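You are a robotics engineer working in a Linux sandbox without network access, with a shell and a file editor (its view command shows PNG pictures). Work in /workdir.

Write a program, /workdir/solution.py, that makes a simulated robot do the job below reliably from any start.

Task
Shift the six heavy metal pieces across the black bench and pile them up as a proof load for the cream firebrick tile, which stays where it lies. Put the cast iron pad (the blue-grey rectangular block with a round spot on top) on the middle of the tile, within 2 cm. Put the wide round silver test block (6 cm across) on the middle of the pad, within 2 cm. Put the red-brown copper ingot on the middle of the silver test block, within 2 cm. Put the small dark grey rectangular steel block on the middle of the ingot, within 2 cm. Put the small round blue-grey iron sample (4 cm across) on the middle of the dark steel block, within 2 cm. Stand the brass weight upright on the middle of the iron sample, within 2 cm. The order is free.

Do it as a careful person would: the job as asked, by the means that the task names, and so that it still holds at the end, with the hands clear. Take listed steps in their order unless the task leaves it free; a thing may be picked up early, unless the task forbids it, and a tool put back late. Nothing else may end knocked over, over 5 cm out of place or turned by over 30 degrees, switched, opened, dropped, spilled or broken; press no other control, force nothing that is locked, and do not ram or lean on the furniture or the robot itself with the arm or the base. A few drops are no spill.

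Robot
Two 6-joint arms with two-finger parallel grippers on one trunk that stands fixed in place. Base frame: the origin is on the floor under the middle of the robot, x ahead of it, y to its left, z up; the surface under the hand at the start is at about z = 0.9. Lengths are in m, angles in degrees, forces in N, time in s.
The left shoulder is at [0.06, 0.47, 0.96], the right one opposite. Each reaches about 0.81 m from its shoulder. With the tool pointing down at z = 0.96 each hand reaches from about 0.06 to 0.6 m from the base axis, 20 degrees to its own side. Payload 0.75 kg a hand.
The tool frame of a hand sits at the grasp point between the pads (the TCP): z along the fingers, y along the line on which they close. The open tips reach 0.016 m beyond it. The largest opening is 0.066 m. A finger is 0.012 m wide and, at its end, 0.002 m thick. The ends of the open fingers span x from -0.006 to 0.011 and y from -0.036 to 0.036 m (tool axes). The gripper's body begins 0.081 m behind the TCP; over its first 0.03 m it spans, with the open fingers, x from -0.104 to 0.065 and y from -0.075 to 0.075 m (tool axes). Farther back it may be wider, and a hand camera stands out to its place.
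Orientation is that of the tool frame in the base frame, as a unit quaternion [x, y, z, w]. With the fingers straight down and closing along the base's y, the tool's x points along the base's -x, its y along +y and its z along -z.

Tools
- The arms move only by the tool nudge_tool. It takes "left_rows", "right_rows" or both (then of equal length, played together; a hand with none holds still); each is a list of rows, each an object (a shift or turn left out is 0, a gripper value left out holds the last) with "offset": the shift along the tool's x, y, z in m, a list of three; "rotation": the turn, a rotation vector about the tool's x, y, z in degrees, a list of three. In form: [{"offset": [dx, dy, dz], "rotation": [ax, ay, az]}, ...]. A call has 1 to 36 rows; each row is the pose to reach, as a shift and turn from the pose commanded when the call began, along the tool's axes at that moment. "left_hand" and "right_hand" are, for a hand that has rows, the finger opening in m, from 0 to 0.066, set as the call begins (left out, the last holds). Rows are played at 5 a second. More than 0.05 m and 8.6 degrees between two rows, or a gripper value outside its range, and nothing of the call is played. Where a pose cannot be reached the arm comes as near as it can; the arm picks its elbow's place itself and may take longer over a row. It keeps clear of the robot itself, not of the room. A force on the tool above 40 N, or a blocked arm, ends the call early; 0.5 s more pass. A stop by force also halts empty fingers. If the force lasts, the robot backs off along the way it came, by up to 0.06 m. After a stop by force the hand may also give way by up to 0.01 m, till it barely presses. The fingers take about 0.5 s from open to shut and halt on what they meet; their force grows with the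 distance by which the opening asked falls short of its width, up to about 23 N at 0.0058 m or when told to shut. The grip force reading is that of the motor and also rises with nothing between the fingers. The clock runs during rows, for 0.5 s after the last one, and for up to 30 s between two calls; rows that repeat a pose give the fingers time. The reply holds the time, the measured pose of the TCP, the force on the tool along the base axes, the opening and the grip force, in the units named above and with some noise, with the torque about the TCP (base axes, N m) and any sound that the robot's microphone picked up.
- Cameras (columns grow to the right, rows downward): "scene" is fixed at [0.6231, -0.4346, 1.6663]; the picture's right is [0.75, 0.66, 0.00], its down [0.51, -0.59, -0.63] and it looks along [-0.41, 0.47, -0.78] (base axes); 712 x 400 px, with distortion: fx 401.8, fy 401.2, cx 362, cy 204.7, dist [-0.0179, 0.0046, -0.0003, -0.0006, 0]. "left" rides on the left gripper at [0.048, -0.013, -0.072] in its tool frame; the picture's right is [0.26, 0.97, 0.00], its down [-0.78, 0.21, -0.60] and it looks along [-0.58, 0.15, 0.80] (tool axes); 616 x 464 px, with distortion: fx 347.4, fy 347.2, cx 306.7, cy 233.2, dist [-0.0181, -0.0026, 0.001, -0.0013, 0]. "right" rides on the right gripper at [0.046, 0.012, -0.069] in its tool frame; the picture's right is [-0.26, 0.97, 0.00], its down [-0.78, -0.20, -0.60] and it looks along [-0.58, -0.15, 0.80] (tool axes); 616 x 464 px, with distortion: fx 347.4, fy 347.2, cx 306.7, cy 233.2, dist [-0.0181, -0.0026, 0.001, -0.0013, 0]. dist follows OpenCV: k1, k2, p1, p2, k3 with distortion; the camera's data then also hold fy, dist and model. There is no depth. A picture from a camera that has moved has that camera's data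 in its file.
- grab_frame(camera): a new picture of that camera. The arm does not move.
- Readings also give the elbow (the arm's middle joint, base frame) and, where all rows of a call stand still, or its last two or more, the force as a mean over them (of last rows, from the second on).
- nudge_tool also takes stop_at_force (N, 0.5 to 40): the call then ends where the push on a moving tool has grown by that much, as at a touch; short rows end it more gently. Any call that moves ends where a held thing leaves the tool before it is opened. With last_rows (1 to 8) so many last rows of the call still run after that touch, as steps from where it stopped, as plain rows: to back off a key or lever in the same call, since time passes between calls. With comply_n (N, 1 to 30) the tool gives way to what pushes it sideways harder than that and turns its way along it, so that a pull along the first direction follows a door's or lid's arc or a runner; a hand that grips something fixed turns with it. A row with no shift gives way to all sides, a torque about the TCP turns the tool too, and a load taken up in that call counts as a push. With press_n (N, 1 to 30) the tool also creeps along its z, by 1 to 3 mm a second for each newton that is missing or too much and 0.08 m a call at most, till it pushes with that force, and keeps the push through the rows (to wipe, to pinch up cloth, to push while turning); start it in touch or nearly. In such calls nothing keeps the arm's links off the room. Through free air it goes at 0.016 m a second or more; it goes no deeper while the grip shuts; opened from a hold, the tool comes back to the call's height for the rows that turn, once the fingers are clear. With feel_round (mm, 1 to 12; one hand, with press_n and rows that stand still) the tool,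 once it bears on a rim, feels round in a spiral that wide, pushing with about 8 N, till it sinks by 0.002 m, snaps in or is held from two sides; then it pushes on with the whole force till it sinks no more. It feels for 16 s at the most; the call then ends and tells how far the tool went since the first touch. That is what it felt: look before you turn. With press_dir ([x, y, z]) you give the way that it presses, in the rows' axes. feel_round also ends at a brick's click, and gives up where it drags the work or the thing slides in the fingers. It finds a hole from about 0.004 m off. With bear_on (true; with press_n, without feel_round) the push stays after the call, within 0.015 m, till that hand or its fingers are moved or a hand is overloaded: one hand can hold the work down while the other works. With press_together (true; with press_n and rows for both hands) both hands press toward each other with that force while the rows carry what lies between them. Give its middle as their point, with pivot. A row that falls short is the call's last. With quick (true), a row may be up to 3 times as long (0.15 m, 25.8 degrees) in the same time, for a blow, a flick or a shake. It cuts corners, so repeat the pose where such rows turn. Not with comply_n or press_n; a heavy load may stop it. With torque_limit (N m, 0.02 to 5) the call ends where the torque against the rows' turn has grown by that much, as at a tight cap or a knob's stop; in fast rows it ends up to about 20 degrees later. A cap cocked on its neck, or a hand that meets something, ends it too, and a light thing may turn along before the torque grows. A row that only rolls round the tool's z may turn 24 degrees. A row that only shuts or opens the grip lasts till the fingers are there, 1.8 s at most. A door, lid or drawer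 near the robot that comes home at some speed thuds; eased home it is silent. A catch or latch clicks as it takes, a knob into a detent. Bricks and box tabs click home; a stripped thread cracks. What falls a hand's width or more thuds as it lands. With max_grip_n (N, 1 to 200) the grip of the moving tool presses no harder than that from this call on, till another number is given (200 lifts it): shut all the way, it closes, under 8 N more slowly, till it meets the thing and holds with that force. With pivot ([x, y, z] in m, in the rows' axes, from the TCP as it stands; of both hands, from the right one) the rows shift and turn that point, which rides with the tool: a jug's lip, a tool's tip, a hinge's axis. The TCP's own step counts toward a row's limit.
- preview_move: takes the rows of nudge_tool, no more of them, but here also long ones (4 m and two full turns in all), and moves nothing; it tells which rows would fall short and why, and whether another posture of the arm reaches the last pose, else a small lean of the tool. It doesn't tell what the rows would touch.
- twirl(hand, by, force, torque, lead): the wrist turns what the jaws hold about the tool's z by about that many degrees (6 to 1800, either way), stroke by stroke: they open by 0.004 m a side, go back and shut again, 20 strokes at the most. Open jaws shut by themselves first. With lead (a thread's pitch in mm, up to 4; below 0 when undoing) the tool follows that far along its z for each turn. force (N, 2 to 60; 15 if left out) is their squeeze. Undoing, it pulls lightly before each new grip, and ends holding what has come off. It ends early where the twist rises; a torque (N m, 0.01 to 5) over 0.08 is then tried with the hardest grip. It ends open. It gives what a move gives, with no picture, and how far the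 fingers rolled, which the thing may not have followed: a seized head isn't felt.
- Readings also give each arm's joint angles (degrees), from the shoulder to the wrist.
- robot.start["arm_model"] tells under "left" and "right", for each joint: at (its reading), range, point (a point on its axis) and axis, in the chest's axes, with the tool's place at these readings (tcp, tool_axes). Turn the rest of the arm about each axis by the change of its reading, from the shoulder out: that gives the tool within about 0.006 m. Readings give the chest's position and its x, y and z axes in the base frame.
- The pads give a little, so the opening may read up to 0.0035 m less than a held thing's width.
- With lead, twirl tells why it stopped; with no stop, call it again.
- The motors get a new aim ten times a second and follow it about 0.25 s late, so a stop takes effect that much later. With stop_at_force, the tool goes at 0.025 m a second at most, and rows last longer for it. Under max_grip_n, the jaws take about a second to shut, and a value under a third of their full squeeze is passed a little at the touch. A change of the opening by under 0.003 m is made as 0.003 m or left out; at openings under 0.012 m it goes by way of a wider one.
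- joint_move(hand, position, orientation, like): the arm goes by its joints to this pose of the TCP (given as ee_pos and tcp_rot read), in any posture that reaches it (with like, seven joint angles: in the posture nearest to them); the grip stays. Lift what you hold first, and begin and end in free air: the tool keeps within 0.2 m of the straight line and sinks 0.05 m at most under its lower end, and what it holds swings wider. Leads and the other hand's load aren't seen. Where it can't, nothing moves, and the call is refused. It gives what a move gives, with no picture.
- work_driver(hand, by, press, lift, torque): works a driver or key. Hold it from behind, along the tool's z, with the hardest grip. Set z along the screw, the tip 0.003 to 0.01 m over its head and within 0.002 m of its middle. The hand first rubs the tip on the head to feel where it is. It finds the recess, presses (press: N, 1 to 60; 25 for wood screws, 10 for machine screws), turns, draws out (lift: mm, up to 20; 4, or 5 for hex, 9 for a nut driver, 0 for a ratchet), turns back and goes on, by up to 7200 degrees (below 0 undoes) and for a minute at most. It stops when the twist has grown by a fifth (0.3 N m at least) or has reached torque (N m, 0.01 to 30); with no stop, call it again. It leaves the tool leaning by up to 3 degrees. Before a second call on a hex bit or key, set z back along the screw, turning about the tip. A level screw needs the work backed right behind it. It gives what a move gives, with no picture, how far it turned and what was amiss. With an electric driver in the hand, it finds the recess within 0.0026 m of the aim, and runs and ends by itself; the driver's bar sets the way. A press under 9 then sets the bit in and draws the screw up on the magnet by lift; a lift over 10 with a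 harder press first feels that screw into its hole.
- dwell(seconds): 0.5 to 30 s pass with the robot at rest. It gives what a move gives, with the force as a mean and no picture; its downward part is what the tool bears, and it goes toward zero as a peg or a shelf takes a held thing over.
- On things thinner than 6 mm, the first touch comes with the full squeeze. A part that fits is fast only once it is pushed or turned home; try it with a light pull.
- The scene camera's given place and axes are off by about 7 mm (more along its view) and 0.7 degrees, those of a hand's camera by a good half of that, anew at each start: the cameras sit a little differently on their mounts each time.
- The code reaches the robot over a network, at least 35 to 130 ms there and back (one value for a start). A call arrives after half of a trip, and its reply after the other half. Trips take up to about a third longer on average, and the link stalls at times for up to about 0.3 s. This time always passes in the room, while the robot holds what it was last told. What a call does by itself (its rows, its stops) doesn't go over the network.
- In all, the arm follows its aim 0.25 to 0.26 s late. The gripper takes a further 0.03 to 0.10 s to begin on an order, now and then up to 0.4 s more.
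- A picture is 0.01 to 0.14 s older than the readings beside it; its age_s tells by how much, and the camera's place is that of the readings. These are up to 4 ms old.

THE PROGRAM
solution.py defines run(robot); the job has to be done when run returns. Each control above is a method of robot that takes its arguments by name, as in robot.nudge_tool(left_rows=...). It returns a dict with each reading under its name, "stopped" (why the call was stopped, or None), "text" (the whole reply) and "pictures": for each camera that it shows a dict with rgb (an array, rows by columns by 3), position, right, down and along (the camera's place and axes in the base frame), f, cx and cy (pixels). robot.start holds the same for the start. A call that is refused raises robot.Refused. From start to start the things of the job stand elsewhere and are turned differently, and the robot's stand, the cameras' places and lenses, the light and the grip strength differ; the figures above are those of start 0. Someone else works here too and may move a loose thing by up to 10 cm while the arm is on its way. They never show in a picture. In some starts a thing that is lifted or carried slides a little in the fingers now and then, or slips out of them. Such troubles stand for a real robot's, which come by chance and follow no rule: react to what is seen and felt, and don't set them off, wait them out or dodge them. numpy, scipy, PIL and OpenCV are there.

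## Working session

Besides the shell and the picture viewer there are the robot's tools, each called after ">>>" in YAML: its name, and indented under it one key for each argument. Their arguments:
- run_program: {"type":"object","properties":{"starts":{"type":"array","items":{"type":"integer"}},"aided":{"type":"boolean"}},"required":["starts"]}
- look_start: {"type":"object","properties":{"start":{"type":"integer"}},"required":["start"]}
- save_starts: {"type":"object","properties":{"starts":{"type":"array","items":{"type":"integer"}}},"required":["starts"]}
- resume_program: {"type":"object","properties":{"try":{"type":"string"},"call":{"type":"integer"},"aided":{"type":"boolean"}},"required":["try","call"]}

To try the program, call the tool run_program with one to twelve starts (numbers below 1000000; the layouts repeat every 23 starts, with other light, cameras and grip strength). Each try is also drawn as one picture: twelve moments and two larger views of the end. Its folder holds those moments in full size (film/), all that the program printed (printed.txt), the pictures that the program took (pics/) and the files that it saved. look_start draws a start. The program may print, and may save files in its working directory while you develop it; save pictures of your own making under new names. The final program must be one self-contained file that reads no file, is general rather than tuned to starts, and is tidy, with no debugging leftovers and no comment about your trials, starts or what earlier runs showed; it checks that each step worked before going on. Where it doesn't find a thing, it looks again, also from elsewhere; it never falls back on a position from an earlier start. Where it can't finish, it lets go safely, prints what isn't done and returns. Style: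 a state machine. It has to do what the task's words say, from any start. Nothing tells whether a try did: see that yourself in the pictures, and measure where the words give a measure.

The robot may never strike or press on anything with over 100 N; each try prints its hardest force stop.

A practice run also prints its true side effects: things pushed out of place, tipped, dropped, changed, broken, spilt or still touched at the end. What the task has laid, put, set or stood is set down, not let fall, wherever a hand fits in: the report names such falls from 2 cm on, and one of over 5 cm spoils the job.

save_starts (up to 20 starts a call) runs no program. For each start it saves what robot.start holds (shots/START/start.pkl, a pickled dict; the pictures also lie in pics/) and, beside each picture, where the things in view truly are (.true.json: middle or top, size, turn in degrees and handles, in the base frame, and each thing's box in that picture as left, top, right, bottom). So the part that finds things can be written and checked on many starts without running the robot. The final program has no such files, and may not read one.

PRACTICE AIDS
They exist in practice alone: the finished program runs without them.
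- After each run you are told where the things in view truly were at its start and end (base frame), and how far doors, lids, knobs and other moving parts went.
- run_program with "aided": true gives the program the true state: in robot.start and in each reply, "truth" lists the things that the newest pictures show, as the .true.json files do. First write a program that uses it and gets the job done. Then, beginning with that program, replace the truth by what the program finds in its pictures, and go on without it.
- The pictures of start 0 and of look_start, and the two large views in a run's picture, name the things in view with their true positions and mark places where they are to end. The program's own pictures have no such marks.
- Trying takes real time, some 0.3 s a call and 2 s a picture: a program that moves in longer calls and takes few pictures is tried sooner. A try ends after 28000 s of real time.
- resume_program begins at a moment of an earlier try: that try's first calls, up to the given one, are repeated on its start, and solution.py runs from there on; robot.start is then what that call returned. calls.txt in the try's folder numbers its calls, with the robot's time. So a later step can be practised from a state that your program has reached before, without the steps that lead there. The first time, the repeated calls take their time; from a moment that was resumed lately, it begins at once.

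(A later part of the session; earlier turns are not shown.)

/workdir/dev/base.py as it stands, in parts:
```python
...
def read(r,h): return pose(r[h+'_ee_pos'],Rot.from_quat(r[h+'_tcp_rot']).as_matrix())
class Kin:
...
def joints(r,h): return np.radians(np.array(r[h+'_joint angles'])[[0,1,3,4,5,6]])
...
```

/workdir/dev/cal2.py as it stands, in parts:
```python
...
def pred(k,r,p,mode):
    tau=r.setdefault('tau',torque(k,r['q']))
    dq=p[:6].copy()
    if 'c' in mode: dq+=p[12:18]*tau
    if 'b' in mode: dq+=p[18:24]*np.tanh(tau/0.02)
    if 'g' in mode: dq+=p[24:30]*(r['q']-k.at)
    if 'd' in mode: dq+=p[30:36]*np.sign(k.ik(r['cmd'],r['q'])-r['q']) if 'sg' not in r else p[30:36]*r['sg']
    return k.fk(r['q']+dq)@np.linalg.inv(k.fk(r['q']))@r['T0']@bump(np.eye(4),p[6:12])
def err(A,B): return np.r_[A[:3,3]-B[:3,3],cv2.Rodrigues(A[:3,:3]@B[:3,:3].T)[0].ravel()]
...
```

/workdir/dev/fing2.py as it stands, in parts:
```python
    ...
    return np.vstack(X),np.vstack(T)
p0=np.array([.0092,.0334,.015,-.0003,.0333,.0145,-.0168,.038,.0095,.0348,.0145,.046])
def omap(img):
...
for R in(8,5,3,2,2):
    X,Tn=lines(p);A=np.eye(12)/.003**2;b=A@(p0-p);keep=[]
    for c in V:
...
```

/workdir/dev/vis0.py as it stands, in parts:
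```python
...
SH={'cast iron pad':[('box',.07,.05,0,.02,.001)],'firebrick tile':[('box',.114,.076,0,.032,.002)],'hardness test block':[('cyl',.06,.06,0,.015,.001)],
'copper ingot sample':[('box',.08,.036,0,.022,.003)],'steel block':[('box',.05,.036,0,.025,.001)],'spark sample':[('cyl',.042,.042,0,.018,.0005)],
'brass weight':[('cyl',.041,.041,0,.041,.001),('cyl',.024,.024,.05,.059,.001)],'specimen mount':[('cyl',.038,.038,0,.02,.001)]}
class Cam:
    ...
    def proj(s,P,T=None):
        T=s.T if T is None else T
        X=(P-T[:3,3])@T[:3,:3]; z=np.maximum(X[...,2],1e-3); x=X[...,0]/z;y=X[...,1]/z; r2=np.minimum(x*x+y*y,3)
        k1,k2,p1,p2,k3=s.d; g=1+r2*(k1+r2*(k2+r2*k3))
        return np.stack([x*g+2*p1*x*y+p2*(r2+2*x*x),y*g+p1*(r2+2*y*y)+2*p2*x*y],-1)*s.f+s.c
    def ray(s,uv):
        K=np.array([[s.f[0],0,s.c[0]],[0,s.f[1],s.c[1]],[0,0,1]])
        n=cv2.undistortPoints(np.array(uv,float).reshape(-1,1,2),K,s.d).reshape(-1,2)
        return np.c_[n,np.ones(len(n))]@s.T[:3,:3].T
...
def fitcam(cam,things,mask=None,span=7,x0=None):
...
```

```bash
cd /workdir; head -16 runs/006_start4/printed.txt; cat > dev/l6.py <<'E'
import sys; sys.path.insert(0,'dev')
from cal2 import *
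C,P=pickle.load(open('dev/c5.pkl','rb'))
log=pickle.load(open('runs/006_start4/log.pkl','rb'));k=Kin(log[0][1],'right');ims=[];L=[]
for e in log:
    if e[0]=='pic':
        c=Cam(e[2]['pictures']['right']);q=joints(e[3],'right');Tp=pred(k,dict(q=q,T0=c.T0),P['right'],'c')
        th=[t for t in e[2]['truth'] if t['name'] in SH];pad=[t for t in th if 'pad' in t['name']]
        if len(L)>=17: th=[t for t in th if 'pad' not in t['name'] or t['foot_top_z'][0]<0.9005]
        f=fitcam(c,th,span=0,x0=err(Tp,c.T0));L.append(c);ims.append(c.rgb[...,::-1])
        if f is None: continue
        tips=c.ray([(197.1,195.4),(417.4,141.8)]);o=c.T[:3,3];X=o+tips*((0.932-o[2])/tips[:,2])[:,None]
        if len(L)<14: print(len(L),(err(c.T,Tp)[:3]*1e3).round(1),np.degrees(err(c.T,Tp)[3:]).round(1),f['n'],'read z',e[3]['right_ee_pos'][2],'cam z %.4f'%o[2],'gap %.4f'%np.linalg.norm(X[0]-X[1]),((X-o)@c.T[:3,:3])[:,2].round(4))
        else: print(len(L),(err(c.T,Tp)[:3]*1e3).round(1),np.degrees(err(c.T,Tp)[3:]).round(1),f['n'],f['objs'],e[3]['right_ee_pos'],[(t['centre'],t['tilt']) for t in pad])
cv2.imwrite('dev/m1.png',np.vstack([np.hstack([ims[k] for k in r]) for r in([10,13,14],[16,17,25])]))
pickle.dump(L,open('dev/c6.pkl','wb'))
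E
python3 dev/l6.py
```

```text
[0, 0, -0.004] 0.961 [0.3599, -0.089, 0.9681] [-0.1  0.4  0.7  0.1 -0.5 -0.1] [3.1, 4.8, 7.0] 0.0661 0.1
[0, 0, -0.004] 0.957 [0.3604, -0.0888, 0.9645] [-0.1  0.4  0.7  0.1 -0.3 -0.1] [2.9, 4.2, 6.8] 0.0661 0.0
[0, 0, -0.004] 0.953 [0.3608, -0.0881, 0.96] [-0.1  0.3  0.9  0.1 -0.5 -0.1] [2.7, 4.6, 6.7] 0.0661 0.0
[0, 0, -0.004] 0.949 [0.3605, -0.0888, 0.9555] [-0.1  0.4  0.6  0.1 -0.4 -0.1] [3.7, 4.3, 6.3] 0.0661 0.1
[0, 0, -0.004] 0.945 [0.3606, -0.0887, 0.9522] [-0.1  0.5  0.6  0.1 -0.4 -0.1] [3.2, 4.6, 7.2] 0.0661 0.1
[0, 0, -0.004] 0.941 [0.3608, -0.0887, 0.9477] [-0.1  0.3  0.7  0.1 -0.4 -0.1] [2.6, 5.0, 6.2] 0.0661 0.1
[0, 0, -0.004] 0.937 [0.3611, -0.0885, 0.9469] [-0.1  0.6  0.9  0.1 -0.7 -0.1] [7.6, 10.9, 16.2] 0.0655 0.1
[0, 0, -0.004] 0.933 [0.3612, -0.0884, 0.9467] [-0.1  1.   1.1  0.1 -0.9 -0.1] [6.6, 8.4, 19.4] 0.0651 0.0
[0, 0, -0.004] 0.929 [0.3613, -0.0884, 0.9466] [ 0.   1.4  1.2  0.  -1.  -0.2] [5.0, 5.4, 21.5] 0.0648 0.0
[0, 0, -0.004] 0.925 [0.3616, -0.0883, 0.9464] [ 0.   1.9  1.1  0.  -1.  -0.4] [4.2, 5.5, 24.0] 0.0648 0.0
[0, 0, -0.004] 0.921 [0.3622, -0.0879, 0.9464] [ 0.   2.2  1.4  0.  -1.2 -0.2] [6.5, 7.2, 30.0] 0.0661 0.3
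[0, 0, -0.004] 0.917 [0.3623, -0.0878, 0.9464] [ 0.   2.4  1.7  0.  -1.7 -0.1] [5.5, 7.5, 34.6] 0.0661 0.2
[0, 0, 0.1] 1.017 [0.3586, -0.0903, 1.0092] [-0.1 -0.5 -0.7 -0.   0.3 -0. ] [-8.3, -11.2, -9.1] 0.0661 0.0
[0, 0, -0.05] 0.95 [0.3819, -0.2438, 0.9554] [-0.1  0.8  0.1 -0.2  0.1  0.2] [2.6, 1.7, 8.1] 0.0661 0.1
[0, 0, -0.025] 0.925 [0.3825, -0.2438, 0.9306] [ 0.   0.6  0.2 -0.2 -0.1  0.1] [1.4, 1.6, 7.0] 0.0661 0.0
[0, 0, -0.012] 0.913 [0.3827, -0.2438, 0.9194] [ 0.   0.8  0.2 -0.2 -0.1  0.1] [2.6, 2.1, 6.6] 0.0661 0.0
1 [-0.9 -1.4  1. ] [ 0.1 -0.1  0.1] 328 read z 0.972 cam z 1.0500 gap 0.0852 [0.1355 0.1236]
2 [-0.7 -1.3  0.7] [0.2 0.1 0. ] 314 read z 0.9681 cam z 1.0464 gap 0.0825 [0.1312 0.1199]
3 [-0.7 -1.2  0.8] [ 0.1 -0.   0. ] 297 read z 0.9645 cam z 1.0424 gap 0.0797 [0.1269 0.1157]
4 [-0.7 -0.9  1.4] [ 0.2 -0.1  0.1] 266 read z 0.96 cam z 1.0385 gap 0.0768 [0.1222 0.1116]
5 [-1.  -1.2  0.8] [ 0.1 -0.   0.1] 277 read z 0.9555 cam z 1.0336 gap 0.0733 [0.1166 0.1065]
6 [-0.5 -1.   1.2] [0.1 0.  0.1] 265 read z 0.9522 cam z 1.0306 gap 0.0712 [0.1132 0.1033]
7 [-0.6 -1.2  1.4] [ 0.2 -0.   0.1] 257 read z 0.9477 cam z 1.0260 gap 0.0678 [0.1079 0.0985]
8 [-1.3 -1.5  0.8] [ 0.2 -0.   0.1] 250 read z 0.9469 cam z 1.0249 gap 0.0672 [0.107  0.0974]
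9 [-1.  -1.6  0.5] [0.2 0.  0.1] 268 read z 0.9467 cam z 1.0246 gap 0.0671 [0.1069 0.097 ]
10 [-1.4 -1.6  0.9] [ 0.2 -0.   0.1] 256 read z 0.9466 cam z 1.0243 gap 0.0670 [0.107  0.0966]
11 [-1.8 -1.8  0.6] [ 0.2 -0.1 -0. ] 248 read z 0.9464 cam z 1.0236 gap 0.0669 [0.1069 0.096 ]
12 [-2.  -1.7  0.5] [ 0.2 -0.1 -0. ] 254 read z 0.9464 cam z 1.0234 gap 0.0669 [0.1071 0.0957]
13 [-2.2 -1.8  0.5] [ 0.2 -0.1 -0.1] 257 read z 0.9464 cam z 1.0233 gap 0.0669 [0.1072 0.0957]
14 [2.1 0.5 0.3] [-0.1  0.6  0.1] 403 [np.str_('copper ingot sample'), np.str_('hardness test block'), np.str_('brass weight'), np.str_('cast iron pad'), np.str_('firebrick tile'), np.str_('steel block')] [0.3825, -0.2429, 0.9927] [([0.379, -0.245, 0.91], 0)]
15 [1.9 0.3 0.3] [-0.1  0.7  0.1] 276 [np.str_('copper ingot sample'), np.str_('hardness test block'), np.str_('cast iron pad'), np.str_('firebrick tile')] [0.3819, -0.2438, 0.9554] [([0.379, -0.245, 0.91], 0)]
16 [2.4 0.9 1.5] [-0.8  1.3  0.1] 148 [np.str_('copper ingot sample'), np.str_('cast iron pad'), np.str_('firebrick tile')] [0.3825, -0.2438, 0.9306] [([0.379, -0.245, 0.91], 0)]
17 [ 1.2 -0.9 -0.3] [0.5 0.9 0.1] 137 [np.str_('copper ingot sample'), np.str_('cast iron pad'), np.str_('firebrick tile')] [0.3827, -0.2438, 0.9194] [([0.379, -0.245, 0.91], 0)]
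18 [0.5 1.2 1.3] [-1.1  0.4 -0.1] 134 [np.str_('copper ingot sample'), np.str_('cast iron pad'), np.str_('firebrick tile')] [0.3821, -0.243, 0.9188] [([0.382, -0.245, 0.91], 0)]
19 [-0.4  1.4  1. ] [-1.1 -0.1 -0. ] 135 [np.str_('cast iron pad'), np.str_('firebrick tile')] [0.3807, -0.2443, 0.9188] [([0.38, -0.246, 0.91], 0)]
20 [-0.2  0.9  0.1] [-0.8 -0.5  0.1] 135 [np.str_('cast iron pad'), np.str_('firebrick tile')] [0.3782, -0.246, 0.9191] [([0.378, -0.248, 0.911], 1)]
21 [-1.8  3.4  4.6] [-1.7  1.2 -1. ] 39 [np.str_('copper ingot sample')] [0.3779, -0.2462, 0.9212] [([0.378, -0.248, 0.913], 1)]
22 [-1.7  3.2  4.1] [-1.7  1.1 -1. ] 45 [np.str_('copper ingot sample'), np.str_('firebrick tile')] [0.3781, -0.2464, 0.9238] [([0.377, -0.248, 0.915], 2)]
23 [-4.6  0.  -0.4] [ 0.3 -0.6 -1. ] 71 [np.str_('copper ingot sample'), np.str_('firebrick tile')] [0.3779, -0.2464, 0.9267] [([0.377, -0.248, 0.918], 2)]
24 [-4.7 -0.1 -0.1] [ 0.3 -0.6 -0.9] 74 [np.str_('copper ingot sample'), np.str_('firebrick tile')] [0.3783, -0.2463, 0.9296] [([0.378, -0.248, 0.921], 2)]
25 [ 3.7 -0.6 -0.9] [0.1 0.9 0.2] 213 [np.str_('copper ingot sample'), np.str_('hardness test block'), np.str_('firebrick tile')] [0.3806, -0.2446, 0.9755] [([0.38, -0.247, 0.967], 3)]
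26 [ 1.1 -0.2 -0.6] [0.1 0.1 0.1] 329 [np.str_('copper ingot sample'), np.str_('hardness test block'), np.str_('specimen mount'), np.str_('spark sample'), np.str_('firebrick tile'), np.str_('steel block')] [0.3804, -0.2076, 1.0209] [([0.38, -0.21, 1.013], 1)]
27 [2.1 2.1 1. ] [-0.4  0.8  0. ] 196 [np.str_('copper ingot sample'), np.str_('hardness test block'), np.str_('firebrick tile')] [0.3828, -0.243, 0.9794] [([0.382, -0.245, 0.971], 3)]
28 [-1.1  0.9  2.5] [-0.5  0.5 -0.3] 135 [np.str_('copper ingot sample'), np.str_('hardness test block'), np.str_('firebrick tile')] [0.3823, -0.2439, 0.9489] [([0.382, -0.246, 0.941], 1)]
29 [0.8 0.7 1.5] [-1.1  0.5  0.2] 132 [np.str_('cast iron pad'), np.str_('firebrick tile')] [0.3831, -0.2437, 0.9181] [([0.383, -0.246, 0.91], 0)]
30 [ 1.5 -2.2 -0.7] [0.7 0.7 0.3] 120 [np.str_('copper ingot sample'), np.str_('cast iron pad'), np.str_('firebrick tile')] [0.3836, -0.2435, 0.916] [([0.383, -0.246, 0.91], 0)]
31 [ 1.6 -0.6 -1.2] [0.  0.2 0.2] 307 [np.str_('copper ingot sample'), np.str_('hardness test block'), np.str_('cast iron pad'), np.str_('firebrick tile'), np.str_('steel block')] [0.3795, -0.2452, 0.9759] [([0.383, -0.246, 0.91], 0)]
```

View /workdir/dev/m1.png

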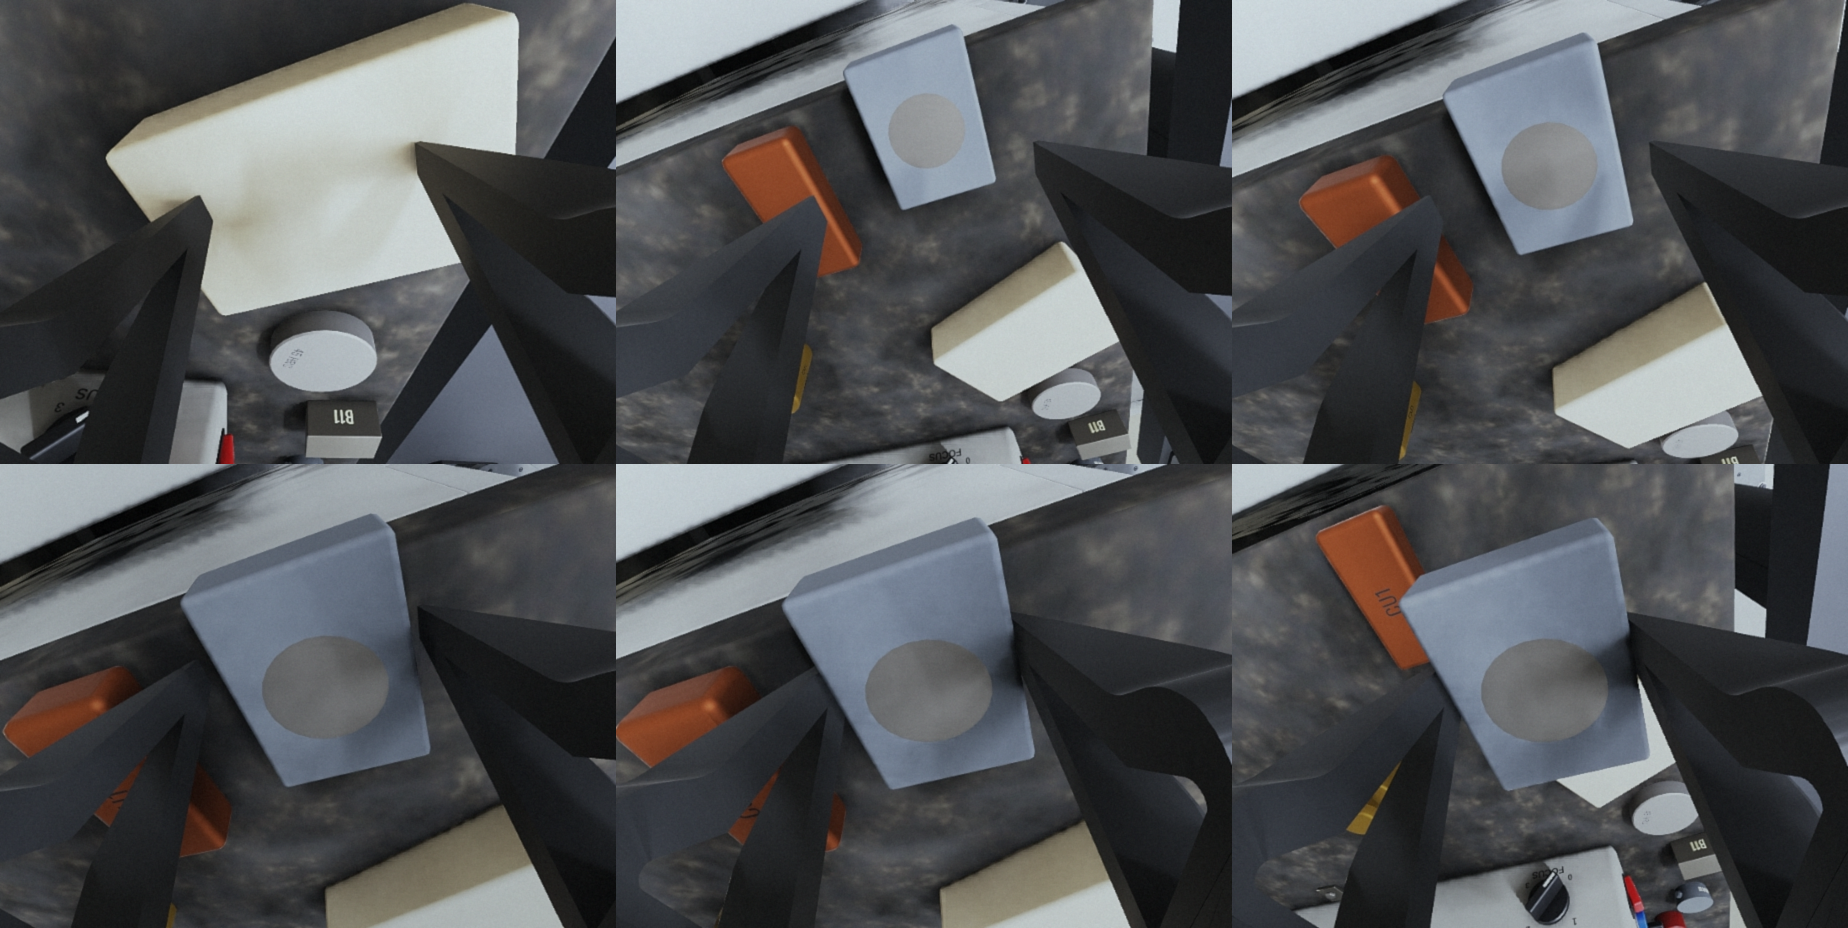

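```bash
cd /workdir; python3 - <<'E'
s=open('dev/fing2.py').read()
s=s.replace("p0=np.array([.0092,.0334,.015,-.0003,.0333,.0145,-.0168,.038,.0095,.0348,.0145,.046])","p0=np.array([.0108,.0333,.016,.0008,.0331,.0158,-.0148,.0376,.0105,.0352,.0157,.046])")
s=s.replace("A=np.eye(12)/.003**2","A=np.diag(1/np.array([1e-5]*3+[.003]*9)**2)")
open('dev/fing2.py','w').write(s)
E
python3 dev/fing2.py
cat > dev/geo.py <<'E'
import sys; sys.path.insert(0,'dev')
from tri2 import *
O=np.array([0.39,0.16,0.9])
def box(lo,hi):
    c=np.array([[x,y,z] for x in(lo[0],hi[0]) for y in(lo[1],hi[1]) for z in(lo[2],hi[2])]);return [(c[a],c[b]) for a in range(8) for b in range(a) if bin(a^b).count('1')==1]
prof=[(0,0),(0,.095),(.036,.182),(.104,.182),(.132,.095),(.132,0)]
L=[((a[0],y,a[1]),(b[0],y,b[1])) for y in(-.09,.09) for a,b in zip(prof,prof[1:]+prof[:1])]+[((a[0],-.09,a[1]),(a[0],.09,a[1])) for a in prof]
L+=box((.13,-.09,0),(.42,.09,.09))+box((.125,-.115,.19),(.35,.115,.205))+box((.03,.09,.095),(.10,.165,.16))
L+=box((-.025,.036,.025),(0,.064,.055))+box((-.012,-.022,.036),(0,-.002,.056))+box((-.013,-.07,.026),(0,-.05,.056))+box((.05,-.118,.028),(.09,-.09,.068))
L+=[((.058,y,.175),(-.0075,y,.259)) for y in(-.0325,.0325)]
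L+=[((-.125,-.40,0),(-.125,.6,0)),((-.125,-.40,0),(.55,-.40,0))]
L+=box((.06,.24,0),(.25,.40,.10))+box((.42,-.27,0.02),(.46,-.04,.2))
def ov(c,L,O=O):
    im=cv2.resize((255*(c.rgb[...,::-1]/255.)**0.7).astype(np.uint8),None,fx=1,fy=1)
    for a,b in L:
        X=np.linspace(a,b,40)+O;Z=(X-c.T[:3,3])@c.T[:3,:3];ok=(Z[:,2]>0.03)&(np.hypot(Z[:,0],Z[:,1])<1.3*Z[:,2])
        if ok.sum()>1: cv2.polylines(im,[(c.proj(X[ok])*16).astype(np.int32)],False,(0,255,0),1,cv2.LINE_AA,4)
    return im
if __name__=='__main__':
    import json
    ims=[ov(C[i],L) for i in(19,22,23,25,26,27)]
    for s in(4,19,8):
        d=pickle.load(open(f'shots/{s}/start.pkl','rb'));c=Cam(d['pictures']['scene']);th=json.load(open(f'shots/{s}/pics/000_scene.true.json'))['things'];fitcam(c,th,span=2)
        k=[t for t in th if 'lamp knob' in t['name']][0]['centre'];ims.append(np.pad(ov(c,L,np.array(k)+[.011,-.05,-.04])[:,{4:0,19:96,8:0}[s]:][:,:616],((0,64),(0,0),(0,0))))
    cv2.imwrite('dev/m1.png',np.vstack([np.hstack(ims[i:i+3]) for i in(0,3,6)]))
E
python3 dev/geo.py
```

```text
[ 0.0108  0.0333  0.016  -0.0014  0.033   0.0155 -0.0175  0.0374  0.0086  0.0361  0.014   0.047 ] [0.     0.     0.     0.0004 0.0001 0.0002 0.0005 0.0002 0.0004 0.0005 0.0004 0.0005]
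right [ 0.0004  0.0004 -0.0023 -0.0001 -0.0006  0.0009] [0.0026 0.003  0.0047 0.0028 0.0035 0.0036] [0.0061 0.0079 0.0149 0.0055 0.0097 0.0095]
left [ 0.0004 -0.0002 -0.0018  0.0003 -0.0005 -0.0013] [0.0027 0.0024 0.0057 0.0041 0.0037 0.0047] [0.0058 0.0049 0.0222 0.0096 0.011  0.0146]
[(0, 'r', array([ -1.2,  -0.1, -14.9])), (0, 'l', array([2.6, 1.9, 7.5])), (4, 'r', array([-0.3,  0.6, -4.9])), (4, 'l', array([-0.4,  1.8, -9.5])), (6, 'r', array([ 0.5, -1. , -7.5])), (6, 'l', array([-1.5, -2.5, -2. ]))]
[0.73 0.76 0.77 0.78 0.9  0.92 0.93 0.93 0.95 0.95 0.95 0.95] [33 51 60 63 63 65 66 66 67 67 70 71] [0.24 0.28 0.29 0.29 0.29 0.3  0.31 0.31 0.31 0.32 0.32 0.32] {0.0659, 0.066, 0.0661}
```

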